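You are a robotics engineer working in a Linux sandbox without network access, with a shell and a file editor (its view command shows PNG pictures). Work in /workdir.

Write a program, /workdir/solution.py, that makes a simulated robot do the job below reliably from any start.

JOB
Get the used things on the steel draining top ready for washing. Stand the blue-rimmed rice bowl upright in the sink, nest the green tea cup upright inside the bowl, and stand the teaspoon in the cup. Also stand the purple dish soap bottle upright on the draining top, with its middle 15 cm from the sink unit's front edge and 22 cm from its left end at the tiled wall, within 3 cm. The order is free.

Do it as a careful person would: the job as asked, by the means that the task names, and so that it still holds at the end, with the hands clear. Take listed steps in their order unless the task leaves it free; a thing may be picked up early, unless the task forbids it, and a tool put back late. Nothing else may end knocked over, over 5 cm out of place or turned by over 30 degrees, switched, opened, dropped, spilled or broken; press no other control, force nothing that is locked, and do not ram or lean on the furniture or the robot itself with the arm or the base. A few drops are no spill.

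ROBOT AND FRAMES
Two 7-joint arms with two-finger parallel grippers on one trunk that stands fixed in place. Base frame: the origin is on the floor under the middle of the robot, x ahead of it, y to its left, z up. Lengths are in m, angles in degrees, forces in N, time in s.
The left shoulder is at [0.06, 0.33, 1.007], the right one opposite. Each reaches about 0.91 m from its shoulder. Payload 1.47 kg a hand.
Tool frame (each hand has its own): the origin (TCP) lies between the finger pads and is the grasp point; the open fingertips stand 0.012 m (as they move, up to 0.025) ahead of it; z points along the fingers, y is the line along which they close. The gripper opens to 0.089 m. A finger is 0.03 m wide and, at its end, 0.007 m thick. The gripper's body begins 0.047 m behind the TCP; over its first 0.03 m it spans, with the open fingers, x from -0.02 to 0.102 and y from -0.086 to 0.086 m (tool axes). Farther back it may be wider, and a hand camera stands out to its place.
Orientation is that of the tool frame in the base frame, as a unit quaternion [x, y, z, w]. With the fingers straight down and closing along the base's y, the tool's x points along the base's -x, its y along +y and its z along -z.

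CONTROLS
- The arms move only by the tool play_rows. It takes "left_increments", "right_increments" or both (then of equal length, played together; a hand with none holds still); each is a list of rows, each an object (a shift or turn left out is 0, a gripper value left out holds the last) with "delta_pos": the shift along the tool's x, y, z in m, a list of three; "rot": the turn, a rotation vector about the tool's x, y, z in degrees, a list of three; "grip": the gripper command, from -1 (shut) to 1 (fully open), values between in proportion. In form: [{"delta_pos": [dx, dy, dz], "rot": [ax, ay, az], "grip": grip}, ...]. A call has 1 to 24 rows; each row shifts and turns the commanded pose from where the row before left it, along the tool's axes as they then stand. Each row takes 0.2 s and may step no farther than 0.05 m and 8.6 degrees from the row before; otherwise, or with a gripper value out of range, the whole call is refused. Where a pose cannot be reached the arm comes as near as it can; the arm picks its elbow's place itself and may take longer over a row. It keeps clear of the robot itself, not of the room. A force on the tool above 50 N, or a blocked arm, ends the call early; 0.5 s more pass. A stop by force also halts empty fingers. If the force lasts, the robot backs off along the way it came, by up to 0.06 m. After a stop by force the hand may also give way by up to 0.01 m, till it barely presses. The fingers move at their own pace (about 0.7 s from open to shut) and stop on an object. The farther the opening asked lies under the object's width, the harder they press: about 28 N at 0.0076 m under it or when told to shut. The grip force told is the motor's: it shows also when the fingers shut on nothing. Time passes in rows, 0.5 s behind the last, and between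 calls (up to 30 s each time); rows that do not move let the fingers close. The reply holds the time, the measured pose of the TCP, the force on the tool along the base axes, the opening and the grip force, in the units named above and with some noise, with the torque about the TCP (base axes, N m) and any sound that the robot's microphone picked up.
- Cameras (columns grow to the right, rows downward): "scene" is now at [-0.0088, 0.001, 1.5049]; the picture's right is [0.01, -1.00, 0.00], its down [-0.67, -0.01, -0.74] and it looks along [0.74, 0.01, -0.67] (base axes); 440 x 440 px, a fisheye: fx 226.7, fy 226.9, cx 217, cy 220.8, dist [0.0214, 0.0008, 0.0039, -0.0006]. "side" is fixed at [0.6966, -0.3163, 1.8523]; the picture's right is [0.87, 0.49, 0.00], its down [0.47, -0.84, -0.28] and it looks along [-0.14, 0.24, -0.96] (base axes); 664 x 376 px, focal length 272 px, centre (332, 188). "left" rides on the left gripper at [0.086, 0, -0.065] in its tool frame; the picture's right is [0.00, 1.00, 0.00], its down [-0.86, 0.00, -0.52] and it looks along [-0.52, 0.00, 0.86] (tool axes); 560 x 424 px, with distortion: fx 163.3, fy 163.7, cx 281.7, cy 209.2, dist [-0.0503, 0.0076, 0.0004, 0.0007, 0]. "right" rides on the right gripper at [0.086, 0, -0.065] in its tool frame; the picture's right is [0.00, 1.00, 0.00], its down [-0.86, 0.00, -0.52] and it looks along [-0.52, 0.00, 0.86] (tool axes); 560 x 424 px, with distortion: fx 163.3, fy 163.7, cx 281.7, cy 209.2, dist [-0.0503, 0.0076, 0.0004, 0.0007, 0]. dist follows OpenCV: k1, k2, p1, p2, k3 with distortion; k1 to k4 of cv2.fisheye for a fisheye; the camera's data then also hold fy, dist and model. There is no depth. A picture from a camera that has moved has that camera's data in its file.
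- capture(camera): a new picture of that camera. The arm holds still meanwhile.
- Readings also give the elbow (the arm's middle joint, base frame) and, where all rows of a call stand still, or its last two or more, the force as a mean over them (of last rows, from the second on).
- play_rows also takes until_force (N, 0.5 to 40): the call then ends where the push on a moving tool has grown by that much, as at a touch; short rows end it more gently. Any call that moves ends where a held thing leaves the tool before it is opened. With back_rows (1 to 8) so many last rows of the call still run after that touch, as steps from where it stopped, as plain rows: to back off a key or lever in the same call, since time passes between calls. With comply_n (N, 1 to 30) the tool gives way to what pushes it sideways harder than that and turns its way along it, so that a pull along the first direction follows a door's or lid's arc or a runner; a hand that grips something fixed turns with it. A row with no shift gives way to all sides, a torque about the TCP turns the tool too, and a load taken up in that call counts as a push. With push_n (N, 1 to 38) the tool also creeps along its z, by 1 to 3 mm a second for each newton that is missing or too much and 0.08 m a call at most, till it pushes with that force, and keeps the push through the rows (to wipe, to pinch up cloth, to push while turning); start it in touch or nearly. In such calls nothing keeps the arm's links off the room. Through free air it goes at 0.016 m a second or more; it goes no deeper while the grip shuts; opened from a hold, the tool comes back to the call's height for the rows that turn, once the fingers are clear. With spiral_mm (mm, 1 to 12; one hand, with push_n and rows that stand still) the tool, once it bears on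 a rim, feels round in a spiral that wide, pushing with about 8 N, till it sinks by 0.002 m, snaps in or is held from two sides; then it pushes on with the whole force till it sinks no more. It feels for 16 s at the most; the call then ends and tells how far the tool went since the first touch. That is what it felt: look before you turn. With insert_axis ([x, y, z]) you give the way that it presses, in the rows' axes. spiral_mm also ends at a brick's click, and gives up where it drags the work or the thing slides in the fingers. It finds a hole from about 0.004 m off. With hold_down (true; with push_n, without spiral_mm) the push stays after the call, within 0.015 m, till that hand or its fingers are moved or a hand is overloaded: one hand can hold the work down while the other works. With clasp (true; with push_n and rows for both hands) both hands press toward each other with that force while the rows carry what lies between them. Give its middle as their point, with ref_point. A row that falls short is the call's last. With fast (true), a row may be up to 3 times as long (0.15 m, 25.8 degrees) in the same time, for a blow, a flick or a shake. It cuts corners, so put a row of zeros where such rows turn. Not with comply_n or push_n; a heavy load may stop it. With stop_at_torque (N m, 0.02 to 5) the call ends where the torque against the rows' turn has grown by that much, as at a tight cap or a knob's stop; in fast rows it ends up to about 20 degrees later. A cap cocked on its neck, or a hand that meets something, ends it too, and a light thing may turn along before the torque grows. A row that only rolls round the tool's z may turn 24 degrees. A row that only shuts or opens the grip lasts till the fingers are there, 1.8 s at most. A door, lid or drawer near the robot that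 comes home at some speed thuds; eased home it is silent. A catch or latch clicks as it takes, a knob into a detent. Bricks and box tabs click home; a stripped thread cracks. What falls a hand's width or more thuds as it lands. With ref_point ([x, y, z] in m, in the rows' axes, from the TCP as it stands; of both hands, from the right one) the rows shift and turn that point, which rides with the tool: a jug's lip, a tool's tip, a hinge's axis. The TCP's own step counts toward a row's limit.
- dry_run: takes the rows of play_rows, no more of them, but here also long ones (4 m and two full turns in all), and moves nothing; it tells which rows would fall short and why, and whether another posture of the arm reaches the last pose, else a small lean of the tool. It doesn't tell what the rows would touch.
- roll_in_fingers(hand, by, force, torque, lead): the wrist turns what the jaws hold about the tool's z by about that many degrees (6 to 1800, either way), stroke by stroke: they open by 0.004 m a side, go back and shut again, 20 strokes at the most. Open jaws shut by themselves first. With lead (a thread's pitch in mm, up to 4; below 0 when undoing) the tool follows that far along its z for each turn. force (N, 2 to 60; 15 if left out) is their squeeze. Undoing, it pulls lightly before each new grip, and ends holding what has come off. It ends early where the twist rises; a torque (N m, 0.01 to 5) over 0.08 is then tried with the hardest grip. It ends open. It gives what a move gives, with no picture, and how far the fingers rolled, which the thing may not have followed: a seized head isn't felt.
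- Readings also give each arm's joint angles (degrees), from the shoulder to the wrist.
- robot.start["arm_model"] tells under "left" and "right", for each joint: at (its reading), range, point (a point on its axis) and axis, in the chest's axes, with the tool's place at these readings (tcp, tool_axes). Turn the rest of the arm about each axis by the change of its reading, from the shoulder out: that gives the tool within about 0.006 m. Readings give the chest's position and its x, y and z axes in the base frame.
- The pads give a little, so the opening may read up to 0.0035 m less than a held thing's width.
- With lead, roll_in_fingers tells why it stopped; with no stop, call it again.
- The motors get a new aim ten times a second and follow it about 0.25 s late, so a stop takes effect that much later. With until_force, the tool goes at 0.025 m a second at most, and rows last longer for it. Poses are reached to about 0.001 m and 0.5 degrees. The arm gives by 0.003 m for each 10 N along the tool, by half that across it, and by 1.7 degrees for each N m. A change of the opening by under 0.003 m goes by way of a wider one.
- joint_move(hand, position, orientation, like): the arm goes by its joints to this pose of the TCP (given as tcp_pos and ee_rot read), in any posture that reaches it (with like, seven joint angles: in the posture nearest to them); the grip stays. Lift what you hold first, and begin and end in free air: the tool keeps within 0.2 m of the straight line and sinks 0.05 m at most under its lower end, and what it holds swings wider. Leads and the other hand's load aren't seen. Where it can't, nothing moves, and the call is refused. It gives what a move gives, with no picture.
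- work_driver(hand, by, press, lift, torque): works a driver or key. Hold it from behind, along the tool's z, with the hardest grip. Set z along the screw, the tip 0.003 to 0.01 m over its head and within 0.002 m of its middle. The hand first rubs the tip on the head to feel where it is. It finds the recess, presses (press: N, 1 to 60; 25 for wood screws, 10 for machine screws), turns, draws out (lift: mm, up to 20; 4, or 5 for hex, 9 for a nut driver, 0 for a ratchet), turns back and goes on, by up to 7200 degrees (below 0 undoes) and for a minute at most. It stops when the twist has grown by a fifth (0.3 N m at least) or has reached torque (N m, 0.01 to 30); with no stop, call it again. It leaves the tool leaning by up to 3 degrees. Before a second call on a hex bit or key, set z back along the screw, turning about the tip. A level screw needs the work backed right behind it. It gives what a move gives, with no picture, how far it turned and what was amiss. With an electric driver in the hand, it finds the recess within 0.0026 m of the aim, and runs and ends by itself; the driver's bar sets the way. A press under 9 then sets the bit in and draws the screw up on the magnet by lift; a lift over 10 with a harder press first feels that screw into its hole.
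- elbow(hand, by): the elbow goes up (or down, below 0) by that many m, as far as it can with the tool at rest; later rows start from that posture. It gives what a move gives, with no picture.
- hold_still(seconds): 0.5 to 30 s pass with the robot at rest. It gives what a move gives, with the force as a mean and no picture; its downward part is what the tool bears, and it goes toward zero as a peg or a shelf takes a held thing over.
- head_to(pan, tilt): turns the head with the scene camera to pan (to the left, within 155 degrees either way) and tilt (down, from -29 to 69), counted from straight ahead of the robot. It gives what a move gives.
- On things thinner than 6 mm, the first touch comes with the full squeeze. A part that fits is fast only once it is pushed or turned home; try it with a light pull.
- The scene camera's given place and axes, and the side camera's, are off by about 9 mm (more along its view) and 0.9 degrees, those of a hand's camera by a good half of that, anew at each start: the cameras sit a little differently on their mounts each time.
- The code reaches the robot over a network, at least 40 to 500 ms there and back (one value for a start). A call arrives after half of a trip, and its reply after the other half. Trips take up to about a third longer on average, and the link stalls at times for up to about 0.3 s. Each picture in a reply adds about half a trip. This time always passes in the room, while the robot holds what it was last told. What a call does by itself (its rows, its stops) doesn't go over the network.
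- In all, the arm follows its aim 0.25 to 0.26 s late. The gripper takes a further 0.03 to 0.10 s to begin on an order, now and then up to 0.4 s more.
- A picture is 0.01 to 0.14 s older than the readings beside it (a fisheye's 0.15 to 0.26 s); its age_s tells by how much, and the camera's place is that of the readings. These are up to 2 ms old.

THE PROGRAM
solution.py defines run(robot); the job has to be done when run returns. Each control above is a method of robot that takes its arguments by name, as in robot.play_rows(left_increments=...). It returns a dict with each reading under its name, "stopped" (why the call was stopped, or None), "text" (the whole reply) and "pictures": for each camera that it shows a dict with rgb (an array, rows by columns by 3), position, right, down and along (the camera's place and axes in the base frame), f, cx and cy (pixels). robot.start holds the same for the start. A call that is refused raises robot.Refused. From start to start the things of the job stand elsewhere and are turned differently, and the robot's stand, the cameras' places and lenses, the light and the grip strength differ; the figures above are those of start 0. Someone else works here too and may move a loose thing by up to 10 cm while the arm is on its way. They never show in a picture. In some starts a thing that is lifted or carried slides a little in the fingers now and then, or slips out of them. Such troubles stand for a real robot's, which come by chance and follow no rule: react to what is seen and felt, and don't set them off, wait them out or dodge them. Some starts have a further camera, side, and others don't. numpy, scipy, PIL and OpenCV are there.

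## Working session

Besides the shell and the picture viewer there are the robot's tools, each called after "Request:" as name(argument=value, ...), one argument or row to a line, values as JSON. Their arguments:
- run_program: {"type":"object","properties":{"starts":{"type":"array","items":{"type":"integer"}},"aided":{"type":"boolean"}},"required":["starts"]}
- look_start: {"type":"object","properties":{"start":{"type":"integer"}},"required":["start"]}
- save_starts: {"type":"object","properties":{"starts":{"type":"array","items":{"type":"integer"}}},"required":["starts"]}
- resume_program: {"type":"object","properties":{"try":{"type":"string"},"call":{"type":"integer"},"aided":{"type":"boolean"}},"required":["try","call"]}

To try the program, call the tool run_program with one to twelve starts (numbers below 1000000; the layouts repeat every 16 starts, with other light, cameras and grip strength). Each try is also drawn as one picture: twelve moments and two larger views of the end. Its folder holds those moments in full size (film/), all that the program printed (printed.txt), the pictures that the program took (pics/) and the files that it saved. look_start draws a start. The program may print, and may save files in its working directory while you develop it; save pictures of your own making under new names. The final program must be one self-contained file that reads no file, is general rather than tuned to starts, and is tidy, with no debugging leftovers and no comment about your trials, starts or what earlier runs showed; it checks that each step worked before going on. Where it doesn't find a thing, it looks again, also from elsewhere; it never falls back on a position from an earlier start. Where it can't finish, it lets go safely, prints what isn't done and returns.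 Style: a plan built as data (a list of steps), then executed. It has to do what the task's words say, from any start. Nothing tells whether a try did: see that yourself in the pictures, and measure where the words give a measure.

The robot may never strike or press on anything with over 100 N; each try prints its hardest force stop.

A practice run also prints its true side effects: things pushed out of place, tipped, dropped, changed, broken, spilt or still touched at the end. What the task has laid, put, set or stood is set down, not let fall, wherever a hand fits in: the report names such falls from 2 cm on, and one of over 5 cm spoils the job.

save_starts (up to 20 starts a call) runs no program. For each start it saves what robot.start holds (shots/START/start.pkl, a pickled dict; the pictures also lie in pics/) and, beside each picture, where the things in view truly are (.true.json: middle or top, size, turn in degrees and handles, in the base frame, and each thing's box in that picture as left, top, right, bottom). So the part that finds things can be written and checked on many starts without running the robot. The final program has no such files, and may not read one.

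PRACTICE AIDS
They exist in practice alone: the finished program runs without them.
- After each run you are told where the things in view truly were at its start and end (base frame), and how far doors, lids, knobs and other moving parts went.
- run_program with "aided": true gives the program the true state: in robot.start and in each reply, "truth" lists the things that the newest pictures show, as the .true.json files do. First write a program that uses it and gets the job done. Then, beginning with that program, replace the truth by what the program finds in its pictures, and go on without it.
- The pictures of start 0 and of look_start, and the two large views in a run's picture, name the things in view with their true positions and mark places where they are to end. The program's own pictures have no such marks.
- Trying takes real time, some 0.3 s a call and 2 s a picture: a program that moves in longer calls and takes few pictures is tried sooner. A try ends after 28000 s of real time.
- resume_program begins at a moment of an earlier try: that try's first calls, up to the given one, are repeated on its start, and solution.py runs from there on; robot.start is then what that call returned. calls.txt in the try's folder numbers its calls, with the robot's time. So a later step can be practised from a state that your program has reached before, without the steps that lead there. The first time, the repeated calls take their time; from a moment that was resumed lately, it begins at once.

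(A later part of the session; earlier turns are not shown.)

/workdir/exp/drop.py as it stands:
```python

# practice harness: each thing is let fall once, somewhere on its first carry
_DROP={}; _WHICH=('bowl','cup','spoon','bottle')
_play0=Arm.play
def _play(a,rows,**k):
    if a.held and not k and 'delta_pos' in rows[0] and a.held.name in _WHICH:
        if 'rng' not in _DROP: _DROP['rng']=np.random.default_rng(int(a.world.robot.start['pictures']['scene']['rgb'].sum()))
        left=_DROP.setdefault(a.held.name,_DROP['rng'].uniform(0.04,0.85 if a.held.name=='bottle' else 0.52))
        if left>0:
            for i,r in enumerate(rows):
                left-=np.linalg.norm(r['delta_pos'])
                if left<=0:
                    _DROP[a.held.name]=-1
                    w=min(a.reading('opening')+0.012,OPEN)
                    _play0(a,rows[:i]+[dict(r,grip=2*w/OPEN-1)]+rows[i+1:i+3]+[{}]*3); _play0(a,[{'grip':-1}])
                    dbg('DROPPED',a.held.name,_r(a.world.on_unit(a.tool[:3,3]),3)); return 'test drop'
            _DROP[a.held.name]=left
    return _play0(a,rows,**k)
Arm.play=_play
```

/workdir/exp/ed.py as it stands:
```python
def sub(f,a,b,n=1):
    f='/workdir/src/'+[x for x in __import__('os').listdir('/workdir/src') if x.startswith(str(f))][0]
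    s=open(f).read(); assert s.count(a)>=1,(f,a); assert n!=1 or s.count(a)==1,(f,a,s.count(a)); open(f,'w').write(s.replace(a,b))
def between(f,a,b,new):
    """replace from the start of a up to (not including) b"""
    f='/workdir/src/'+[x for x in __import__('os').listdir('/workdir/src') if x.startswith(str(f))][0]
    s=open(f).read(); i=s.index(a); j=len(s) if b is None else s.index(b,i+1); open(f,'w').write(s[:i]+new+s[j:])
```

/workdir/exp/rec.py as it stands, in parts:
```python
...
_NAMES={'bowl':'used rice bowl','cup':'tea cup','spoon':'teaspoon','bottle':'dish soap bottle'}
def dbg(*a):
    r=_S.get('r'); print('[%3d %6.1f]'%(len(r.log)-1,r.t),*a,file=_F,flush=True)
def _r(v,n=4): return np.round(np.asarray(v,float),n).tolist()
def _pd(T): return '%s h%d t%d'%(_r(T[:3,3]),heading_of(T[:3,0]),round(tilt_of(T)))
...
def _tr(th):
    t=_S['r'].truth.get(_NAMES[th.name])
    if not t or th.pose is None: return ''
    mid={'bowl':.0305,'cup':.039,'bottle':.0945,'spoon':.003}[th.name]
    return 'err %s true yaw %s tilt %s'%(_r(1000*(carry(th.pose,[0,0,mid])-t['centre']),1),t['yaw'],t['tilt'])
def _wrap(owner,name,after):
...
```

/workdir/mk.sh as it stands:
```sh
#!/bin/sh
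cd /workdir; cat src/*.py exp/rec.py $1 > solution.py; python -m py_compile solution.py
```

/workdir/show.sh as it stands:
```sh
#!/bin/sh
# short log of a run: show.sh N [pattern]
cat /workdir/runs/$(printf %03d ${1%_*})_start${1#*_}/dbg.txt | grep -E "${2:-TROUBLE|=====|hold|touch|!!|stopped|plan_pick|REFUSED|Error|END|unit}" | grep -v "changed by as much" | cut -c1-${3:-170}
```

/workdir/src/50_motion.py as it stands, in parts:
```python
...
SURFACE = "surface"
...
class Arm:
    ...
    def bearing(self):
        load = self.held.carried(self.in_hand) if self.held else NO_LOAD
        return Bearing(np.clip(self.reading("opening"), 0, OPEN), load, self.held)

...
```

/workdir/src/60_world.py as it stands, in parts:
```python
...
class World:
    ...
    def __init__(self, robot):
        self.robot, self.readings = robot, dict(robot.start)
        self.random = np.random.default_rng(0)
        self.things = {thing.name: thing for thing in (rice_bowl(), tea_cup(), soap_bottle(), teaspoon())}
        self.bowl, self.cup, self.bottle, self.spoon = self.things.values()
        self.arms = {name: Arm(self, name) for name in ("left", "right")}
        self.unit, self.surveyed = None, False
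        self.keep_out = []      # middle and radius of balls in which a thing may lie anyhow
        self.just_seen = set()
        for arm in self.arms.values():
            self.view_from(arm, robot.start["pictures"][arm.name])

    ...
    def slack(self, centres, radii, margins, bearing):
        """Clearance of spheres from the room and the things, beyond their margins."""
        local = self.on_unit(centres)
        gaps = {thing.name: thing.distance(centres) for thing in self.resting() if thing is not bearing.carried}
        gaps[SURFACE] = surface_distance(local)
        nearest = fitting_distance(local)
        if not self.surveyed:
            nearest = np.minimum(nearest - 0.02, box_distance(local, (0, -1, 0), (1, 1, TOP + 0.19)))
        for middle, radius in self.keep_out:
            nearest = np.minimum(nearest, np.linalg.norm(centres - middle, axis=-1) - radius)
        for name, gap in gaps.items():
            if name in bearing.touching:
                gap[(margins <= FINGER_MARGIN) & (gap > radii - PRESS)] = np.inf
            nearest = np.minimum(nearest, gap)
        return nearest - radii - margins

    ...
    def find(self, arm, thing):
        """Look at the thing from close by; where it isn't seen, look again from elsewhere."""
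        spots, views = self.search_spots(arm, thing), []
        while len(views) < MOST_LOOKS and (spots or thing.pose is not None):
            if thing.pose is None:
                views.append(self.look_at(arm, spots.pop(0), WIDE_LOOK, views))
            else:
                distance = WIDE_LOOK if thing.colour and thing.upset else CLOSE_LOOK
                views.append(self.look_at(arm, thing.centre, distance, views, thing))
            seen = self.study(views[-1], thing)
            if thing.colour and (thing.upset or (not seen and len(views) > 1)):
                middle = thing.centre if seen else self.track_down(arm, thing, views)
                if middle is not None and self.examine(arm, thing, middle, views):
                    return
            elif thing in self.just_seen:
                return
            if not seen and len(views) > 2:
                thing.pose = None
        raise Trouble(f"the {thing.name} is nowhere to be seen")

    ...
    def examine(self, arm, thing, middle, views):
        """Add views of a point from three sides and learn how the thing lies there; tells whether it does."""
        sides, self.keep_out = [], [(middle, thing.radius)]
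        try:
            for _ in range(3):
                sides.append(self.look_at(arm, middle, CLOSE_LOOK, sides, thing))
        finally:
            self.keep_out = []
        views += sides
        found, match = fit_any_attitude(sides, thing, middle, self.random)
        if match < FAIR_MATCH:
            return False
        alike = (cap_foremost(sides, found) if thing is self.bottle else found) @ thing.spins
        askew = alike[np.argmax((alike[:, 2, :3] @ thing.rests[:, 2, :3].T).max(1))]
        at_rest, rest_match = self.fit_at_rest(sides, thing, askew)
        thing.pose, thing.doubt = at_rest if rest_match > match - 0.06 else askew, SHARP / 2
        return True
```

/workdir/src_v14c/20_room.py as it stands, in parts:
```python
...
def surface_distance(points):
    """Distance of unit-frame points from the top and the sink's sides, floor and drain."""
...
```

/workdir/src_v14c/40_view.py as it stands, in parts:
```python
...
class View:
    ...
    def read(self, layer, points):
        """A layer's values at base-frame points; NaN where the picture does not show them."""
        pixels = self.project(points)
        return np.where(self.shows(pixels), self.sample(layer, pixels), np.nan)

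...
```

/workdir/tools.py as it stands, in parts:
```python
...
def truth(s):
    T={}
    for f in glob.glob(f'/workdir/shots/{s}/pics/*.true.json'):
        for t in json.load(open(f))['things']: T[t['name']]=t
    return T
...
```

```bash
cd /workdir && python - <<'E'
import sys; sys.path.insert(0,'exp')
from ed import *
sub(60,'''        self.keep_out = []      # middle and radius of balls in which a thing may lie anyhow
''','''        self.examined = {}      # the middle of a thing that may lie in any way
''')
sub(60,'''        for middle, radius in self.keep_out:
            nearest = np.minimum(nearest, np.linalg.norm(centres - middle, axis=-1) - radius)
''','')
sub(60,'''        gaps[SURFACE] = surface_distance(local)
''','''        gaps.update({thing.name: np.linalg.norm(centres - middle, axis=-1) - thing.radius
                     for thing, middle in self.examined.items() if thing is not bearing.carried})
        gaps[SURFACE] = surface_distance(local)
''')
sub(60,'''sides, self.keep_out = [], [(middle, thing.radius)]''','''sides, self.examined = [], {thing: middle}''')
sub(60,'''            self.keep_out = []
''','''            self.examined = {}
''')
E
awk 'length>120' src/*.py; cat exp/rec.py | head -80; cat exp/fake.py | head -60
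```

```text
import pickle as _pickle, traceback as _tb, time as _time
_F=open('dbg.txt','w'); _S={}
_NAMES={'bowl':'used rice bowl','cup':'tea cup','spoon':'teaspoon','bottle':'dish soap bottle'}
def dbg(*a):
    r=_S.get('r'); print('[%3d %6.1f]'%(len(r.log)-1,r.t),*a,file=_F,flush=True)
def _r(v,n=4): return np.round(np.asarray(v,float),n).tolist()
def _pd(T): return '%s h%d t%d'%(_r(T[:3,3]),heading_of(T[:3,0]),round(tilt_of(T)))
class _Rec:
    def __init__(s,r): s._r=r; s.log=[('start',{},r.start)]; s.start=r.start; s.Refused=r.Refused; s.t=0; s.truth={}; s.marks=[]
    def __getattr__(s,n):
        f=getattr(s._r,n)
        def g(**k):
            try: o=f(**k)
            except s.Refused as e: dbg('REFUSED',n,e); raise
            s.log.append((n,k,o)); s.t=o.get('t',s.t)
            if n=='capture':
                tr=o.get('truth') or []
                s.truth={t['name']:t for t in (tr['things'] if isinstance(tr,dict) else tr)}
            if o.get('stopped') and 'by as much' not in o['stopped']: dbg('  stopped:',o['stopped'][:160])
            for l in o['text'].split('\n'):
                if any(w in l for w in ('leant','sound','heard','thud','left the','slid')): dbg('  !!',l[:160])
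            return o
        return g
def _tr(th):
    t=_S['r'].truth.get(_NAMES[th.name])
    if not t or th.pose is None: return ''
    mid={'bowl':.0305,'cup':.039,'bottle':.0945,'spoon':.003}[th.name]
    return 'err %s true yaw %s tilt %s'%(_r(1000*(carry(th.pose,[0,0,mid])-t['centre']),1),t['yaw'],t['tilt'])
def _wrap(owner,name,after):
    f=owner[name] if isinstance(owner,dict) else getattr(owner,name)
    def g(*a,**k):
        t=_time.process_time()
        try: o=f(*a,**k)
        except Trouble as e: dbg(name,'TROUBLE',type(e).__name__,e); raise
        after(o,_time.process_time()-t,*a,**k); return o
    if isinstance(owner,dict): owner[name]=g
    else: setattr(owner,name,g)
def _a_study(o,t,w,v,wanted=None):
    _S['r'].marks.append((len(_S['r'].log)-1,w.unit,{n:(None if x.pose is None else x.pose.copy()) for n,x in w.things.items()},{n:a.camera_error for n,a in w.arms.items()}))
    _S['w']=w
    dbg('study',wanted and wanted.name,o,'%.1fs'%t)
    for n,x in w.things.items():
        if x.pose is not None and x.pose is not _S.get(n): dbg('     ',n,_pd(x.pose),'d%.1f'%(1000*x.doubt),_tr(x))
        _S[n]=x.pose
_wrap(World,'study',_a_study)
_wrap(World,'check_hold',lambda o,t,w,a: dbg('hold',a.held.name,'%.2f'%o,'open',a.reading('opening'),'in grip',_r(1000*difference(inverse(a.grip.in_hand),inverse(a.in_hand))[0],1),_r(np.degrees(difference(inverse(a.grip.in_hand),inverse(a.in_hand))[1]),1)))
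_wrap(Arm,'set_width',lambda o,t,a,*w: dbg('width',_r(w),'->',o,a.reading('grasp_force'),a.reading('contact_force')))
_wrap(Arm,'feel',lambda o,t,a,T,**k: dbg('feel',o,'left',_r(1000*difference(a.tool,T)[0],1),a.reading('contact_force')))
_wrap(Arm,'trace',lambda *a,**k: None)
_G=globals()
_wrap(_G,'plan_pick',lambda o,t,a,th,P: dbg('plan_pick',a.name,th.name,'%.1fs'%t,o.grip and ('grip %.2f all %.2f w %.3f'%(o[0].cost,o.cost,o[0].width),_pd(th.pose@o[0].tool),_r(np.degrees(o[1]),0))))
_wrap(_G,'find_unit',lambda o,t,*a: dbg('unit',_pd(o[0]),'yaw %.2f'%heading_of(o[0][:3,0]),'%.2f %.1fs'%(o[1],t)))
_wrap(_G,'carry_out',lambda o,t,w,st: dbg('=====',st.aim,o))
for _n in ('pick_up','set_down','draw_out'): _wrap(_G,_n,lambda o,t,*a,_n=_n: dbg(_n,'ok',o))
_f0=World.view_from
def _vf(arm,pic):
    v=_f0(arm,pic); w=arm.world
    _S['r'].marks.append((len(_S['r'].log)-1,w.unit,{n:(None if x.pose is None else x.pose.copy()) for n,x in w.things.items()},{n:a.camera_error for n,a in w.arms.items()})); return v
World.view_from=staticmethod(_vf)
_run=run
def run(robot):
    r=_S['r']=_Rec(robot)
    try: _run(r)
    except BaseException: dbg(_tb.format_exc()); raise
    finally:
        dbg('END'); _pickle.dump(r.log,open('log.pkl','wb')); _pickle.dump(r.marks,open('marks.pkl','wb'))
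# kinematic stand-in that runs the real step logic with perfect perception
exec(open('/workdir/exp/offline.py').read().split("if __name__")[0])
LOG=[]; dbg=lambda *a: None
def _go(a,poses):
    q=a.joints
    for T in poses:
        for _ in range(3): q=a.model.approach(q[None],T[None])[0]
    setq(a.world,a,q); a.world.just_seen.clear()
    if a.held: a.world.truth[a.held.name]=a.tool@a.in_hand
def _trace(a,poses,push_n=None,**k):
    if len(a.while_clear(poses))<len(poses): raise Trouble('no room to go on')
    before=a.tool; _go(a,poses)
    if push_n:
        w=a.world; th=min(w.things.values(),key=lambda t: t.distance(before[:3,3]+0.02*before[:3,2]))
        d=(a.tool-before)[:3,3]*[1,1,0]; P=w.truth[th.name]
        if th is w.cup: ax=unit(P[:3,2]*[1,1,0]); d=0.5*d+0.5*ax*(d@ax)
        w.truth[th.name]=shift(d)@P; LOG.append('draw %s'%np.round(d[:2],3))
def _feel(a,T,force=3.0,step=0.004):
    hit=step==0.001 or force==2.5
    if step==0.001: T=shift(0.005*UP)@T
    if force==2.5: T=a.down
    _trace(a,[blend(a.aim,T,u) for u in np.linspace(0,1,8)]); return hit
def _width(a,*ws):
    a.width=ws[-1]; o=a.want.width if len(ws)==2 and ws[-1]==0 and ws[0]==a.want.width+0.004 else ws[-1]
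    a.world.readings[a.name+'_opening']=o; return o
Arm.trace,Arm.feel,Arm.set_width=_trace,_feel,_width
def _study(w,v,wanted=None):
    for t in w.things.values():
        if all(a.held is not t for a in w.arms.values()):
            t.pose=w.truth[t.name]; t.doubt=0.004
            if t is wanted: w.just_seen.add(t)
    return True
class _V:
    def __init__(s,a): s.place=a.tool@CAMERA_MOUNT
World.study=_study; World.picture=lambda w,a:_V(a); World.bears_out=lambda *a:True
def _hold(w,a): a.held.pose=a.tool@a.in_hand; return 1
World.check_hold=_hold
_lu,_rf,_pu,_lg=line_up,reach_for,pick_up,let_go
def line_up(a,p,pl): a.down=_lu(a,p,pl); return a.down
def reach_for(a,t,g,q): a.want=g; return _rf(a,t,g,q)
def pick_up(a,t,p): _pu(a,t,p); LOG.append('pick %s %s w%.3f %.1f'%(a.name[0],desc(a.tool),p.grip.width,p.cost))
def let_go(a,t,wd,upset):
    if a.held: P=a.tool@a.in_hand; LOG.append('set %s t%d'%(np.round(a.world.on_unit(carry(P,t.middle)),2),tilt_of(P)))
    _lg(a,t,wd,upset)
def print(*a,**k):
    if k: __import__('builtins').print(*a,**k)
    else: LOG.append(str(a[0]).split(': ')[-1])
def world_for(s,seed=0,done=()):
    w=mk(s); w.random=np.random.default_rng(seed)
    for st in PLAN:
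        if st.thing in done:
            P=st.places(w); w.things[st.thing].pose=P.poses[np.argmin(P.costs+w.random.uniform(0,.01,len(P.costs)))]
    w.truth={n:t.pose for n,t in w.things.items()}
    w.surveyed=False
    for a in list(w.arms.values())[::-1]: persist(park,a)
    w.surveyed=True; LOG.clear()
    return w
def drop(w,th,where,rest,rng):
    """a random resting pose that touches nothing"""
    while where=='drain':
```

```bash
cd /workdir && python - <<'E'
s=open('exp/rec.py').read()
if 'track_down' not in s:
    s=s.replace("_G=globals()\n","_wrap(World,'track_down',lambda o,t,w,a,th,v: dbg('track_down',th.name,None if o is None else _r(o,3),(_S['r'].truth.get(_NAMES[th.name]) or {}).get('centre')))\n_wrap(World,'examine',lambda o,t,w,a,th,m,v: dbg('examine',th.name,o,_r(m,3),o and _pd(th.pose),(_S['r'].truth.get(_NAMES[th.name]) or {}).get('centre'),o and _tr(th)))\n_G=globals()\n")
    open('exp/rec.py','w').write(s)
E
./mk.sh exp/drop.py
```

```text
(no output)
```

Request:
run_program(
  starts=[200,201,202,203,204,205],
  aided=true,
)

```text
start 200: the program ran to its end; ended at 1925 s after 843 calls; force stops 0; side effects: bench cup was dropped, not set down; picture: runs/034_start200/film.png
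truly, at the start (base frame, m): used rice bowl middle [0.435, 0.21, 0.831], turned -119.0 degrees; sink bowl top [0.59, -0.146, 0.64], turned -90.0 degrees; tea cup middle [0.642, 0.27, 0.839], turned 104.0 degrees; teaspoon middle [0.441, 0.387, 0.802], turned 132.0 degrees; dish soap bottle middle [0.795, -0.438, 0.894], turned -128.0 degrees; draining top top [0.55, 0.32, 0.8], turned -90.0 degrees; heater outlet lever middle [0.652, -0.124, 0.94], turned to 0.0 degrees (shut 0.0, open 70.0); heater outlet hose middle [0.711, -0.022, 0.988], turned to 0.0 degrees (shut 0.0, open 40.0); heater ignition button middle [0.738, 0.05, 1.093], slid to -0.0 (shut 0.0, open 0.005); heater temperature dial middle [0.753, 0.05, 1.093], turned to 100.0 degrees (shut 0.0, open 200.0); heater capacity slider middle [0.782, 0.083, 1.018], slid to 0.032 (shut 0.0, open 0.032); microfibre cloth middle [0.723, 0.334, 1.404], its own corners [[0.651, 0.297, 1.324], [0.791, 0.356, 1.332], [0.79, 0.372, 1.337], [0.644, 0.318, 1.341]], 9% lying open; microfibre cloth middle [0.722, 0.334, 1.408], its own corners [[0.666, 0.276, 1.33], [0.79, 0.352, 1.329], [0.78, 0.376, 1.332], [0.644, 0.338, 1.34]], 15% lying open; heater water valve middle [0.845, -0.131, 1.049], turned to 180.0 degrees (shut 0.0, open 180.0); net sponge middle [0.514, -0.472, 1.163], turned -85.0 degrees; cold tap spout middle [0.771, -0.235, 0.922], turned to 0.0 degrees (shut 0.0, open 100.0)
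truly, at the end (base frame, m): used rice bowl middle [0.514, -0.098, 0.671], turned -83.0 degrees; sink bowl top [0.59, -0.146, 0.64], turned -90.0 degrees; tea cup middle [0.513, -0.098, 0.687], turned 26.0 degrees; teaspoon middle [0.506, -0.089, 0.71], turned -38.0 degrees; dish soap bottle middle [0.5, 0.267, 0.894], turned -24.0 degrees; draining top top [0.55, 0.32, 0.8], turned -90.0 degrees; net sponge middle [0.514, -0.472, 1.163], turned -85.0 degrees
truly, parts that move: heater outlet lever turns from 0 (shut) to 70 (open) degrees: 0 at the start, 0 to 0 on the way, 0 at the end; heater outlet hose turns from 0 (shut) to 40 (open) degrees: 0 at the start, 0 to 0 on the way, 0 at the end; heater ignition button slides from 0 (shut) to 5 (open) mm: -0 at the start, -0 to -0 on the way, -0 at the end; heater temperature dial turns from 0 (shut) to 200 (open) degrees: 100 at the start, 100 to 100 on the way, 100 at the end; heater capacity slider slides from 0 (shut) to 32 (open) mm: 32 at the start, 32 to 32 on the way, 32 at the end; heater water valve turns from 0 (shut) to 180 (open) degrees: 180 at the start, 180 to 180 on the way, 180 at the end; cold tap spout turns from 0 (shut) to 100 (open) degrees: 0 at the start, 0 to 0 on the way, 0 at the end; cold tap handle turns from 0 (shut) to 150 (open) degrees: 0 at the start, 0 to 0 on the way, 0 at the end
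stand the bowl in the sink: the left arm did not arrive: test drop
nest the cup in the bowl: the left arm did not arrive: test drop
stand the spoon in the cup: the left arm did not arrive: test drop
stand the soap on the draining top: the right arm did not arrive: test drop
stand the soap on the draining top: no clear way to the bottle
stand the soap on the draining top: the fingers did not get hold of the bottle
stand the spoon in the cup: the spoon is nowhere to be seen
stand the spoon in the cup: the spoon is nowhere to be seen
stand the spoon in the cup: the spoon is nowhere to be seen
stand the spoon in the cup: the spoon is nowhere to be seen
stand the spoon in the cup: the spoon is nowhere to be seen
stand the spoon in the cup: the spoon is nowhere to be seen
stand the spoon in the cup: the spoon is nowhere to be seen
stand the spoon in the cup: the spoon is nowhere to be seen
Done: stand the bowl in the sink
Done: nest the cup in the bowl
Done: stand the spoon in the cup
Done: stand the soap on the draining top

start 201: the program ran to its end; ended at 3199 s after 1246 calls; force stops 0; side effects: bench spoon was dropped, not set down; picture: runs/034_start201/film.png
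truly, at the start (base frame, m): used rice bowl middle [0.42, 0.248, 0.831], turned 170.0 degrees; sink bowl top [0.59, -0.146, 0.64], turned -90.0 degrees; tea cup middle [0.581, 0.191, 0.839], turned 12.0 degrees; teaspoon middle [0.464, 0.391, 0.802], turned -17.0 degrees; dish soap bottle middle [0.805, -0.443, 0.894], turned 67.0 degrees; draining top top [0.55, 0.32, 0.8], turned -90.0 degrees; heater outlet lever middle [0.652, -0.124, 0.94], turned to 0.0 degrees (shut 0.0, open 70.0); heater outlet hose middle [0.711, -0.022, 0.988], turned to 0.0 degrees (shut 0.0, open 40.0); net sponge middle [0.514, -0.472, 1.163], turned -85.0 degrees; heater ignition button middle [0.738, 0.05, 1.093], slid to -0.0 (shut 0.0, open 0.005); heater temperature dial middle [0.753, 0.05, 1.093], turned to 100.0 degrees (shut 0.0, open 200.0)
truly, at the end (base frame, m): used rice bowl middle [0.508, -0.103, 0.671], turned -42.0 degrees; sink bowl top [0.59, -0.146, 0.64], turned -90.0 degrees; tea cup middle [0.51, -0.103, 0.687], turned 83.0 degrees; teaspoon middle [0.462, -0.088, 0.704], turned 27.0 degrees; dish soap bottle middle [0.492, 0.269, 0.894], turned 161.0 degrees; draining top top [0.55, 0.32, 0.8], turned -90.0 degrees; net sponge middle [0.514, -0.472, 1.163], turned -85.0 degrees
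truly, parts that move: heater outlet lever turns from 0 (shut) to 70 (open) degrees: 0 at the start, 0 to 0 on the way, 0 at the end; heater outlet hose turns from 0 (shut) to 40 (open) degrees: 0 at the start, 0 to 0 on the way, 0 at the end; heater ignition button slides from 0 (shut) to 5 (open) mm: -0 at the start, -0 to -0 on the way, -0 at the end; heater temperature dial turns from 0 (shut) to 200 (open) degrees: 100 at the start, 100 to 100 on the way, 100 at the end; heater capacity slider slides from 0 (shut) to 32 (open) mm: 32 at the start, 32 to 32 on the way, 32 at the end; cold tap spout turns from 0 (shut) to 100 (open) degrees: 0 at the start, 0 to 0 on the way, 0 at the end; heater water valve turns from 0 (shut) to 180 (open) degrees: 180 at the start, 180 to 180 on the way, 180 at the end; cold tap handle turns from 0 (shut) to 150 (open) degrees: 0 at the start, 0 to 0 on the way, 0 at the end
nest the cup in the bowl: the cup is not where it was
nest the cup in the bowl: the left arm did not arrive: test drop
nest the cup in the bowl: the fingers did not get hold of the cup
stand the spoon in the cup: the left arm did not arrive: test drop
stand the spoon in the cup: the spoon is nowhere to be seen
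stand the spoon in the cup: the spoon is nowhere to be seen
stand the spoon in the cup: the spoon is nowhere to be seen
stand the spoon in the cup: the spoon is nowhere to be seen
stand the spoon in the cup: the spoon is nowhere to be seen
stand the spoon in the cup: the spoon is nowhere to be seen
stand the spoon in the cup: the spoon is nowhere to be seen
stand the spoon in the cup: the spoon is nowhere to be seen
stand the spoon in the cup: the spoon is nowhere to be seen
stand the soap on the draining top: the right arm did not arrive: test drop
stand the soap on the draining top: the bottle has slid in the fingers
stand the soap on the draining top: the bottle has slid in the fingers
stand the spoon in the cup: the spoon is nowhere to be seen
stand the spoon in the cup: the spoon is nowhere to be seen
stand the spoon in the cup: the spoon is nowhere to be seen
stand the spoon in the cup: the spoon is nowhere to be seen
stand the spoon in the cup: the spoon is nowhere to be seen
stand the spoon in the cup: the spoon is nowhere to be seen
stand the spoon in the cup: the spoon is nowhere to be seen
stand the spoon in the cup: the spoon is nowhere to be seen
stand the spoon in the cup: the spoon is nowhere to be seen
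stand the spoon in the cup: the spoon is nowhere to be seen
stand the spoon in the cup: the spoon is nowhere to be seen
Done: stand the bowl in the sink
Done: nest the cup in the bowl
Not done: stand the spoon in the cup
Done: stand the soap on the draining top

start 202: the program ran to its end; ended at 1628 s after 675 calls; force stops 0; side effects: dish soap tipped; dish soap was dropped, not set down; bench cup was dropped, not set down; bench spoon was dropped, not set down; dish soap bottle was let fall 26 cm into its place; picture: runs/034_start202/film.png
truly, at the start (base frame, m): used rice bowl middle [0.463, 0.373, 0.831], turned 45.0 degrees; sink bowl top [0.59, -0.146, 0.64], turned -90.0 degrees; tea cup middle [0.4, 0.173, 0.839], turned 70.0 degrees; teaspoon middle [0.64, 0.372, 0.802], turned -88.0 degrees; dish soap bottle middle [0.756, -0.473, 0.894], turned -166.0 degrees; draining top top [0.55, 0.32, 0.8], turned -90.0 degrees; heater outlet hose middle [0.711, -0.022, 0.988], turned to 0.0 degrees (shut 0.0, open 40.0); heater ignition button middle [0.738, 0.05, 1.093], slid to -0.0 (shut 0.0, open 0.005); heater outlet lever middle [0.652, -0.124, 0.94], turned to 0.0 degrees (shut 0.0, open 70.0); heater temperature dial middle [0.753, 0.05, 1.093], turned to 100.0 degrees (shut 0.0, open 200.0); heater capacity slider middle [0.782, 0.083, 1.018], slid to 0.032 (shut 0.0, open 0.032); heater water valve middle [0.845, -0.131, 1.049], turned to 180.0 degrees (shut 0.0, open 180.0); heater battery drawer middle [0.829, 0.225, 1.076], slid to 0.0 (shut 0.0, open 0.085); cold tap spout middle [0.771, -0.235, 0.922], turned to 0.0 degrees (shut 0.0, open 100.0); cold tap handle middle [0.845, -0.185, 1.042], turned to 0.0 degrees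 (shut 0.0, open 150.0)
truly, at the end (base frame, m): used rice bowl middle [0.548, -0.13, 0.671], turned 122.0 degrees; sink bowl top [0.59, -0.146, 0.64], turned -90.0 degrees; tea cup middle [0.546, -0.13, 0.687], turned 104.0 degrees; teaspoon middle [0.541, -0.144, 0.706], turned 79.0 degrees; dish soap bottle middle [0.468, -0.073, 0.66], turned 0.0 degrees; draining top top [0.55, 0.32, 0.8], turned -90.0 degrees; net sponge middle [0.514, -0.472, 1.163], turned -85.0 degrees
truly, parts that move: heater outlet hose turns from 0 (shut) to 40 (open) degrees: 0 at the start, 0 to 0 on the way, 0 at the end; heater ignition button slides from 0 (shut) to 5 (open) mm: -0 at the start, -0 to -0 on the way, -0 at the end; heater outlet lever turns from 0 (shut) to 70 (open) degrees: 0 at the start, 0 to 0 on the way, 0 at the end; heater temperature dial turns from 0 (shut) to 200 (open) degrees: 100 at the start, 100 to 100 on the way, 100 at the end; heater capacity slider slides from 0 (shut) to 32 (open) mm: 32 at the start, 32 to 32 on the way, 32 at the end; heater water valve turns from 0 (shut) to 180 (open) degrees: 180 at the start, 180 to 180 on the way, 180 at the end; heater battery drawer slides from 0 (shut) to 85 (open) mm: 0 at the start, 0 to 0 on the way, 0 at the end; cold tap spout turns from 0 (shut) to 100 (open) degrees: 0 at the start, 0 to 0 on the way, 0 at the end
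stand the bowl in the sink: the left arm did not arrive: test drop
stand the bowl in the sink: the bowl is not where it was
nest the cup in the bowl: the left arm did not arrive: test drop
stand the spoon in the cup: the left arm did not arrive: test drop
stand the soap on the draining top: the right arm did not arrive: test drop
stand the soap on the draining top: no clear way to take the bottle
stand the soap on the draining top: no clear way to take the bottle
stand the soap on the draining top: no clear way to take the bottle
stand the soap on the draining top: no clear way to take the bottle
stand the soap on the draining top: no clear way to take the bottle
stand the soap on the draining top: no clear way to take the bottle
stand the soap on the draining top: no clear way to take the bottle
stand the soap on the draining top: no clear way to take the bottle
stand the soap on the draining top: no clear way to take the bottle
stand the soap on the draining top: no clear way to take the bottle
stand the soap on the draining top: no clear way to take the bottle
stand the soap on the draining top: no clear way to take the bottle
stand the soap on the draining top: no clear way to take the bottle
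stand the soap on the draining top: no clear way to take the bottle
stand the soap on the draining top: no clear way to take the bottle
stand the soap on the draining top: no clear way to take the bottle
stand the soap on the draining top: no clear way to take the bottle
stand the soap on the draining top: no clear way to take the bottle
stand the soap on the draining top: no clear way to take the bottle
Done: stand the bowl in the sink
Done: nest the cup in the bowl
Done: stand the spoon in the cup
Not done: stand the soap on the draining top

start 203: the program ran to its end; ended at 1115 s after 489 calls; force stops 0; side effects: dish soap was dropped, not set down; bench cup was dropped, not set down; bench spoon was dropped, not set down; picture: runs/034_start203/film.png
truly, at the start (base frame, m): used rice bowl middle [0.414, 0.397, 0.831], turned 134.0 degrees; sink bowl top [0.59, -0.146, 0.64], turned -90.0 degrees; tea cup middle [0.683, 0.191, 0.839], turned 114.0 degrees; teaspoon middle [0.535, 0.395, 0.802], turned -98.0 degrees; dish soap bottle middle [0.767, -0.447, 0.894], turned -110.0 degrees; draining top top [0.55, 0.32, 0.8], turned -90.0 degrees; heater outlet lever middle [0.652, -0.124, 0.94], turned to 0.0 degrees (shut 0.0, open 70.0); heater outlet hose middle [0.711, -0.022, 0.988], turned to 0.0 degrees (shut 0.0, open 40.0); heater ignition button middle [0.738, 0.05, 1.093], slid to -0.0 (shut 0.0, open 0.005); heater temperature dial middle [0.753, 0.05, 1.093], turned to 100.0 degrees (shut 0.0, open 200.0); net sponge middle [0.514, -0.472, 1.163], turned -85.0 degrees; heater capacity slider middle [0.782, 0.083, 1.018], slid to 0.032 (shut 0.0, open 0.032); microfibre cloth middle [0.723, 0.334, 1.404], its own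 corners [[0.651, 0.297, 1.324], [0.791, 0.356, 1.332], [0.79, 0.372, 1.337], [0.644, 0.318, 1.341]], 9% lying open; microfibre cloth middle [0.722, 0.334, 1.408], its own corners [[0.666, 0.276, 1.33], [0.79, 0.352, 1.329], [0.78, 0.376, 1.332], [0.644, 0.338, 1.34]], 15% lying open
truly, at the end (base frame, m): used rice bowl middle [0.517, -0.103, 0.671], turned 99.0 degrees; sink bowl top [0.59, -0.146, 0.64], turned -90.0 degrees; tea cup middle [0.519, -0.103, 0.687], turned 86.0 degrees; teaspoon middle [0.52, -0.114, 0.71], turned 106.0 degrees; dish soap bottle middle [0.5, 0.273, 0.894], turned 19.0 degrees; draining top top [0.55, 0.32, 0.8], turned -90.0 degrees; net sponge middle [0.514, -0.472, 1.163], turned -85.0 degrees
truly, parts that move: heater outlet lever turns from 0 (shut) to 70 (open) degrees: 0 at the start, 0 to 0 on the way, 0 at the end; heater outlet hose turns from 0 (shut) to 40 (open) degrees: 0 at the start, 0 to 0 on the way, 0 at the end; heater ignition button slides from 0 (shut) to 5 (open) mm: -0 at the start, -0 to -0 on the way, -0 at the end; heater temperature dial turns from 0 (shut) to 200 (open) degrees: 100 at the start, 100 to 100 on the way, 100 at the end; heater capacity slider slides from 0 (shut) to 32 (open) mm: 32 at the start, 32 to 32 on the way, 32 at the end; cold tap spout turns from 0 (shut) to 100 (open) degrees: 0 at the start, 0 to 0 on the way, 0 at the end; heater battery drawer slides from 0 (shut) to 85 (open) mm: 0 at the start, 0 to 0 on the way, 0 at the end; heater gas cock turns from 0 (shut) to 90 (open) degrees: 90 at the start, 90 to 90 on the way, 90 at the end
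stand the bowl in the sink: the left arm did not arrive: test drop
nest the cup in the bowl: the left arm did not arrive: test drop
stand the spoon in the cup: the left arm did not arrive: test drop
stand the spoon in the cup: the spoon is not to be seen where it was
stand the spoon in the cup: the spoon is not to be seen where it was
stand the spoon in the cup: the spoon is not to be seen where it was
stand the spoon in the cup: the spoon is not to be seen where it was
stand the soap on the draining top: the right arm did not arrive: test drop
Done: stand the bowl in the sink
Done: nest the cup in the bowl
Done: stand the spoon in the cup
Done: stand the soap on the draining top

start 204: the program ran to its end; ended at 508 s after 272 calls; force stops 0; side effects: bench spoon was dropped, not set down; picture: runs/034_start204/film.png
truly, at the start (base frame, m): used rice bowl middle [0.342, 0.398, 0.831], turned 0.0 degrees; sink bowl top [0.54, -0.146, 0.64], turned -90.0 degrees; tea cup middle [0.59, 0.182, 0.839], turned 177.0 degrees; teaspoon middle [0.493, 0.321, 0.802], turned -17.0 degrees; dish soap bottle middle [0.746, -0.396, 0.894], turned 97.0 degrees; draining top top [0.5, 0.32, 0.8], turned -90.0 degrees; heater outlet lever middle [0.602, -0.124, 0.94], turned to 0.0 degrees (shut 0.0, open 70.0); heater outlet hose middle [0.661, -0.022, 0.988], turned to 0.0 degrees (shut 0.0, open 40.0); heater ignition button middle [0.688, 0.05, 1.093], slid to -0.0 (shut 0.0, open 0.005); heater gas cock middle [0.75, 0.42, 1.007], turned to 90.0 degrees (shut 0.0, open 90.0); heater temperature dial middle [0.703, 0.05, 1.093], turned to 100.0 degrees (shut 0.0, open 200.0); heater battery drawer middle [0.779, 0.225, 1.076], slid to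 0.0 (shut 0.0, open 0.085); spare gas cock middle [0.75, 0.332, 0.897], turned to 0.0 degrees (shut 0.0, open 90.0); heater capacity slider middle [0.732, 0.083, 1.018], slid to 0.032 (shut 0.0, open 0.032); drain lid middle [0.682, 0.418, 0.813], turned -65.0 degrees; microfibre cloth middle [0.673, 0.334, 1.404], its own corners [[0.601, 0.297, 1.324], [0.741, 0.356, 1.332], [0.74, 0.372, 1.337], [0.594, 0.318, 1.341]], 9% lying open
truly, at the end (base frame, m): used rice bowl middle [0.468, -0.103, 0.671], turned -45.0 degrees; sink bowl top [0.54, -0.146, 0.64], turned -90.0 degrees; tea cup middle [0.469, -0.102, 0.687], turned 66.0 degrees; teaspoon middle [0.475, -0.117, 0.707], turned 105.0 degrees; dish soap bottle middle [0.452, 0.272, 0.894], turned 180.0 degrees; draining top top [0.5, 0.32, 0.8], turned -90.0 degrees; net sponge middle [0.464, -0.472, 1.163], turned -85.0 degrees
truly, parts that move: heater outlet lever turns from 0 (shut) to 70 (open) degrees: 0 at the start, 0 to 0 on the way, 0 at the end; heater outlet hose turns from 0 (shut) to 40 (open) degrees: 0 at the start, 0 to 0 on the way, 0 at the end; heater ignition button slides from 0 (shut) to 5 (open) mm: -0 at the start, -0 to -0 on the way, -0 at the end; heater gas cock turns from 0 (shut) to 90 (open) degrees: 90 at the start, 90 to 90 on the way, 90 at the end; heater temperature dial turns from 0 (shut) to 200 (open) degrees: 100 at the start, 100 to 100 on the way, 100 at the end; heater battery drawer slides from 0 (shut) to 85 (open) mm: 0 at the start, 0 to 0 on the way, 0 at the end; spare gas cock turns from 0 (shut) to 90 (open) degrees: 0 at the start, 0 to 0 on the way, 0 at the end; heater capacity slider slides from 0 (shut) to 32 (open) mm: 32 at the start, 32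 to 32 on the way, 32 at the end
stand the bowl in the sink: the left arm did not arrive: test drop
nest the cup in the bowl: the left arm did not arrive: test drop
stand the spoon in the cup: the left arm did not arrive: test drop
Done: stand the bowl in the sink
Done: nest the cup in the bowl
Done: stand the spoon in the cup
Done: stand the soap on the draining top

start 205: the program ran to its end; ended at 3398 s after 1320 calls; force stops 0; side effects: dish soap was dropped, not set down; bench cup was dropped, not set down; bench spoon was dropped, not set down; used bowl was dropped, not set down; used rice bowl was let fall 18 cm into its place; picture: runs/034_start205/film.png
truly, at the start (base frame, m): used rice bowl middle [0.414, 0.29, 0.831], turned 96.0 degrees; sink bowl top [0.54, -0.146, 0.64], turned -90.0 degrees; tea cup middle [0.566, 0.177, 0.839], turned 86.0 degrees; teaspoon middle [0.396, 0.427, 0.802], turned 139.0 degrees; dish soap bottle middle [0.745, -0.454, 0.894], turned -113.0 degrees; draining top top [0.5, 0.32, 0.8], turned -90.0 degrees; heater outlet lever middle [0.602, -0.124, 0.94], turned to 0.0 degrees (shut 0.0, open 70.0); heater ignition button middle [0.688, 0.05, 1.093], slid to -0.0 (shut 0.0, open 0.005); heater outlet hose middle [0.661, -0.021, 0.988], turned to 0.0 degrees (shut 0.0, open 40.0); heater temperature dial middle [0.703, 0.05, 1.093], turned to 100.0 degrees (shut 0.0, open 200.0); microfibre cloth middle [0.673, 0.334, 1.404], its own corners [[0.601, 0.297, 1.324], [0.741, 0.356, 1.332], [0.74, 0.372, 1.337], [0.594, 0.318, 1.341]], 9% lying open; microfibre cloth middle [0.672, 0.334, 1.408], its own corners [[0.616, 0.276, 1.33], [0.739, 0.352, 1.329], [0.73, 0.377, 1.332], [0.594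, 0.338, 1.34]], 15% lying open
truly, at the end (base frame, m): used rice bowl middle [0.468, -0.102, 0.671], turned 57.0 degrees; sink bowl top [0.54, -0.146, 0.64], turned -90.0 degrees; tea cup middle [0.468, -0.103, 0.687], turned 122.0 degrees; teaspoon middle [0.431, -0.14, 0.643], turned 95.0 degrees; dish soap bottle middle [0.452, 0.273, 0.894], turned -62.0 degrees; draining top top [0.5, 0.32, 0.8], turned -90.0 degrees; net sponge middle [0.465, -0.472, 1.163], turned -85.0 degrees
truly, parts that move: heater outlet lever turns from 0 (shut) to 70 (open) degrees: 0 at the start, 0 to 0 on the way, 0 at the end; heater ignition button slides from 0 (shut) to 5 (open) mm: -0 at the start, -0 to -0 on the way, -0 at the end; heater outlet hose turns from 0 (shut) to 40 (open) degrees: 0 at the start, 0 to 0 on the way, 0 at the end; heater temperature dial turns from 0 (shut) to 200 (open) degrees: 100 at the start, 100 to 100 on the way, 100 at the end; heater capacity slider slides from 0 (shut) to 32 (open) mm: 32 at the start, 32 to 32 on the way, 32 at the end; cold tap spout turns from 0 (shut) to 100 (open) degrees: 0 at the start, 0 to 0 on the way, 0 at the end; cold tap handle turns from 0 (shut) to 150 (open) degrees: 0 at the start, 0 to 0 on the way, 0 at the end; heater water valve turns from 0 (shut) to 180 (open) degrees: 180 at the start, 180 to 180 on the way, 180 at the end
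stand the bowl in the sink: the left arm did not arrive: test drop
nest the cup in the bowl: the fingers did not get hold of the cup
nest the cup in the bowl: the left arm did not arrive: test drop
stand the spoon in the cup: the left arm did not arrive: test drop
stand the spoon in the cup: the spoon is nowhere to be seen
stand the spoon in the cup: the spoon is nowhere to be seen
stand the spoon in the cup: the spoon is nowhere to be seen
stand the spoon in the cup: the spoon is nowhere to be seen
stand the spoon in the cup: the spoon is nowhere to be seen
stand the spoon in the cup: the spoon is nowhere to be seen
stand the spoon in the cup: the spoon is nowhere to be seen
stand the spoon in the cup: the spoon is nowhere to be seen
stand the spoon in the cup: the spoon is nowhere to be seen
stand the spoon in the cup: the spoon is nowhere to be seen
stand the soap on the draining top: the right arm did not arrive: test drop
stand the spoon in the cup: the spoon is nowhere to be seen
stand the spoon in the cup: the spoon is nowhere to be seen
stand the spoon in the cup: the spoon is nowhere to be seen
stand the spoon in the cup: the spoon is nowhere to be seen
stand the spoon in the cup: the spoon is nowhere to be seen
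stand the spoon in the cup: the spoon is nowhere to be seen
stand the spoon in the cup: the spoon is nowhere to be seen
stand the spoon in the cup: the spoon is nowhere to be seen
stand the spoon in the cup: the spoon is nowhere to be seen
stand the spoon in the cup: the spoon is nowhere to be seen
stand the spoon in the cup: the spoon is nowhere to be seen
Done: stand the bowl in the sink
Done: nest the cup in the bowl
Not done: stand the spoon in the cup
Done: stand the soap on the draining top
```

```bash
cd /workdir && cp final_v14.py solution.py; for s in 200 201 202 203 204 205; do echo "--- $s"; ./show.sh 34_$s 'DROPPED|track_down|examine|=====|Error' 200 | sed 's/ \[[^]]*\] h[-0-9]* t/ t/' | head -24; done
```

```text
--- 200
[ 31   64.6] DROPPED bowl [0.132, -0.1, 0.891]
[ 48   90.4] examine bowl True [0.602, -0.149, 0.671] t20 [0.619, -0.149, 0.651] err [-0.9, -1.0, 1.7] true yaw -45.0 tilt 21
[ 74  146.8] ===== stand the bowl in the sink True
[ 94  186.3] DROPPED cup [0.174, -0.096, 0.901]
[102  196.9] track_down cup [0.636, -0.015, 0.68] [0.64, -0.01, 0.67]
[113  214.4] examine cup True [0.636, -0.015, 0.68] t87 [0.64, -0.01, 0.67] err [-0.9, -0.5, 3.5] true yaw 66.0 tilt 88
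[198  390.6] ===== nest the cup in the bowl True
[216  426.8] DROPPED spoon [0.157, 0.014, 0.92]
[256  513.5] ===== stand the spoon in the cup True
[277  551.1] DROPPED bottle [0.286, -0.316, 0.965]
[295  577.8] examine bottle True [0.648, -0.222, 0.734] t97 [0.643, -0.181, 0.655] err [-0.7, -2.4, 2.6] true yaw 174.0 tilt 99
[319  641.1] examine bottle True [0.642, -0.184, 0.658] t98 [0.643, -0.181, 0.655] err [-2.2, 4.1, 4.6] true yaw 174.0 tilt 99
[346  707.5] examine bottle True [0.64, -0.183, 0.66] t98 [0.643, -0.181, 0.655] err [-2.8, -1.7, 5.1] true yaw 174.0 tilt 99
[384  794.5] track_down bottle [0.496, 0.275, 0.83] [0.48, 0.217, 0.82]
[395  811.2] examine bottle True [0.496, 0.275, 0.83] t89 [0.48, 0.217, 0.82] err [-0.9, -3.7, 2.3] true yaw 163.0 tilt 90
[427  884.3] ===== stand the soap on the draining top True
[431  889.7] ===== stand the bowl in the sink True
[431  889.7] ===== nest the cup in the bowl True
[838 1915.9] ===== stand the spoon in the cup True
[842 1922.4] ===== stand the soap on the draining top True
--- 201
[ 46   98.5] ===== stand the bowl in the sink True
[ 70  145.0] DROPPED cup [0.242, 0.068, 0.902]
[ 78  155.7] track_down cup [0.663, -0.139, 0.64] [0.667, -0.146, 0.645]
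[ 91  174.9] examine cup True [0.663, -0.139, 0.64] t57 [0.667, -0.146, 0.645] err [-1.8, -0.4, 2.8] true yaw 1.0 tilt 58
[114  241.4] examine cup True [0.659, -0.148, 0.67] t56 [0.668, -0.145, 0.644] err [-1.0, 0.4, 3.6] true yaw 0.0 tilt 59
[171  377.9] ===== nest the cup in the bowl True
[206  477.0] DROPPED spoon [0.158, -0.072, 0.907]
[607 1499.1] ===== stand the spoon in the cup False
[631 1563.8] DROPPED bottle [0.143, 0.257, 1.009]
[648 1591.4] examine bottle True [0.492, 0.206, 0.894] t1 [0.493, 0.209, 0.894] err [-0.1, -1.1, 8.0] true yaw 132.0 tilt 0
[677 1656.5] examine bottle True [0.489, 0.211, 0.894] t1 [0.493, 0.208, 0.894] err [-1.4, -0.4, 3.6] true yaw 131.0 tilt 0
[709 1729.8] examine bottle True [0.492, 0.211, 0.894] t0 [0.493, 0.209, 0.894] err [-0.6, 1.1, 0.5] true yaw 129.0 tilt 0
[737 1795.1] ===== stand the soap on the draining top True
[740 1804.2] ===== stand the bowl in the sink True
[740 1804.2] ===== nest the cup in the bowl True
[1242 3184.2] ===== stand the spoon in the cup False
[1245 3192.6] ===== stand the soap on the draining top True
--- 202
[ 30   66.9] DROPPED bowl [0.144, 0.324, 0.959]
[ 47   93.5] examine bowl True [0.477, 0.343, 0.831] t0 [0.478, 0.342, 0.831] err [-0.8, -0.9, -0.5] true yaw 40.0 tilt 0
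[ 68  146.8] examine bowl True [0.447, 0.274, 0.831] t0 [0.447, 0.274, 0.831] err [-0.2, -0.2, -0.5] true yaw 39.0 tilt 0
[ 98  217.7] ===== stand the bowl in the sink True
[117  258.3] DROPPED cup [0.175, -0.1, 0.9]
[133  285.5] examine cup True [0.53, -0.11, 0.688] t4 [0.529, -0.109, 0.687] err [1.6, -2.4, -1.1] true yaw 95.0 tilt 0
[162  349.9] ===== nest the cup in the bowl True
[214  471.7] DROPPED spoon [0.19, -0.001, 0.906]
[323  733.9] ===== stand the spoon in the cup True
[345  786.8] DROPPED bottle [0.154, 0.02, 0.97]
[363  820.2] examine bottle True [0.488, -0.054, 0.734] t91 [0.468, -0.073, 0.66] err [-0.7, -4.8, 2.3] true yaw 0.0 tilt 90
[378  860.0] examine bottle True [0.467, -0.077, 0.662] t92 [0.468, -0.073, 0.66] err [-0.8, 0.7, 1.6] true yaw 0.0 tilt 90
[392  894.2] examine bottle True [0.467, -0.072, 0.662] t90 [0.468, -0.073, 0.66] err [-1.2, 1.0, 0.0] true yaw 0.0 tilt 90
[406  933.7] examine bottle True [0.467, -0.072, 0.66] t90 [0.468, -0.073, 0.66] err [-0.8, -5.4, 4.0] true yaw 0.0 tilt 90
[421  971.0] examine bottle True [0.467, -0.078, 0.664] t91 [0.468, -0.073, 0.66] err [-0.8, -5.5, 4.3] true yaw 0.0 tilt 90
[436 1009.4] examine bottle True [0.467, -0.078, 0.664] t91 [0.468, -0.073, 0.66] err [-0.9, 0.7, 3.8] true yaw 0.0 tilt 90
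[452 1048.7] examine bottle True [0.467, -0.072, 0.664] t90 [0.468, -0.073, 0.66] err [-0.9, 0.4, 4.0] true yaw 0.0 tilt 90
[468 1091.6] examine bottle True [0.467, -0.072, 0.664] t90 [0.468, -0.073, 0.66] err [-0.9, -5.6, 3.9] true yaw 0.0 tilt 90
[484 1133.5] examine bottle True [0.467, -0.078, 0.664] t91 [0.468, -0.073, 0.66] err [-0.7, -5.6, 3.6] true yaw 0.0 tilt 90
[500 1174.3] examine bottle True [0.467, -0.078, 0.664] t90 [0.468, -0.073, 0.66] err [-0.8, 0.7, 4.1] true yaw 0.0 tilt 90
[500 1174.3] ===== stand the soap on the draining top False
[504 1193.8] ===== stand the bowl in the sink True
[504 1193.8] ===== nest the cup in the bowl True
[507 1199.0] ===== stand the spoon in the cup True
--- 203
[ 31   65.6] DROPPED bowl [0.1, 0.194, 0.891]
[ 47   90.5] examine bowl True [0.438, 0.274, 0.831] t0 [0.439, 0.274, 0.831] err [0.0, 0.0, -0.5] true yaw 126.0 tilt 0
[ 76  162.0] ===== stand the bowl in the sink True
[ 96  201.2] DROPPED cup [0.255, 0.044, 0.898]
[104  213.4] track_down cup [0.655, -0.14, 0.64] [0.662, -0.145, 0.642]
[118  236.2] examine cup True [0.655, -0.14, 0.64] t72 [0.662, -0.145, 0.642] err [-1.3, 0.3, 2.9] true yaw 1.0 tilt 70
[203  432.2] ===== nest the cup in the bowl True
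[251  545.0] DROPPED spoon [0.164, -0.049, 0.917]
[408  948.3] ===== stand the spoon in the cup True
[431  996.3] DROPPED bottle [0.172, -0.223, 1.008]
[450 1026.4] examine bottle True [0.539, -0.247, 0.734] t0 [0.54, -0.247, 0.734] err [-0.2, 1.2, 0.5] true yaw -90.0 tilt 0
[478 1096.0] ===== stand the soap on the draining top True
[481 1100.6] ===== stand the bowl in the sink True
[481 1100.6] ===== nest the cup in the bowl True
[484 1104.0] ===== stand the spoon in the cup True
[488 1110.5] ===== stand the soap on the draining top True
--- 204
[ 31   58.1] DROPPED bowl [0.069, 0.257, 0.888]
[ 47   77.8] examine bowl True [0.348, 0.365, 0.831] t0 [0.349, 0.366, 0.831] err [-0.6, -0.5, -0.5] true yaw 0.0 tilt 0
[ 76  141.9] ===== stand the bowl in the sink True
[ 96  174.5] DROPPED cup [0.199, -0.037, 0.902]
[104  183.7] track_down cup [0.427, 0.03, 0.68] [0.431, 0.027, 0.67]
[115  198.9] examine cup True [0.427, 0.03, 0.68] t86 [0.431, 0.027, 0.67] err [-0.7, 0.8, 2.6] true yaw -126.0 tilt 88
[201  371.7] ===== nest the cup in the bowl True
[221  416.2] DROPPED spoon [0.167, -0.107, 0.924]
[227  423.8] ===== stand the spoon in the cup True
[264  497.6] ===== stand the soap on the draining top True
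[268  502.7] ===== stand the bowl in the sink True
[268  502.7] ===== nest the cup in the bowl True
[268  502.7] ===== stand the spoon in the cup True
[271  506.2] ===== stand the soap on the draining top True
--- 205
[ 34   77.7] DROPPED bowl [0.154, -0.149, 0.841]
[ 50  100.7] examine bowl True [0.447, -0.2, 0.671] t0 [0.447, -0.201, 0.671] err [0.4, -0.4, -0.5] true yaw 67.0 tilt 0
[ 77  158.4] ===== stand the bowl in the sink True
[105  209.3] examine cup True [0.658, 0.201, 0.84] t0 [0.659, 0.202, 0.839] err [-0.5, -1.2, 0.0] true yaw 80.0 tilt 0
[119  248.4] DROPPED cup [0.305, 0.11, 0.899]
[128  260.5] track_down cup [0.616, -0.051, 0.68] [0.618, -0.044, 0.67]
[141  280.2] examine cup True [0.616, -0.051, 0.68] t88 [0.618, -0.044, 0.67] err [0.4, -1.3, 0.4] true yaw 6.0 tilt 88
[227  464.9] ===== nest the cup in the bowl True
[247  513.7] DROPPED spoon [0.164, -0.065, 0.931]
[720 1738.9] ===== stand the spoon in the cup False
[742 1796.9] DROPPED bottle [0.248, -0.285, 1.007]
[758 1823.0] examine bottle True [0.598, -0.33, 0.734] t2 [0.595, -0.328, 0.734] err [0.6, -0.5, 5.9] true yaw -102.0 tilt 0
[784 1897.6] ===== stand the soap on the draining top True
[787 1906.8] ===== stand the bowl in the sink True
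[787 1906.8] ===== nest the cup in the bowl True
[1316 3382.9] ===== stand the spoon in the cup False
[1319 3390.4] ===== stand the soap on the draining top True
```

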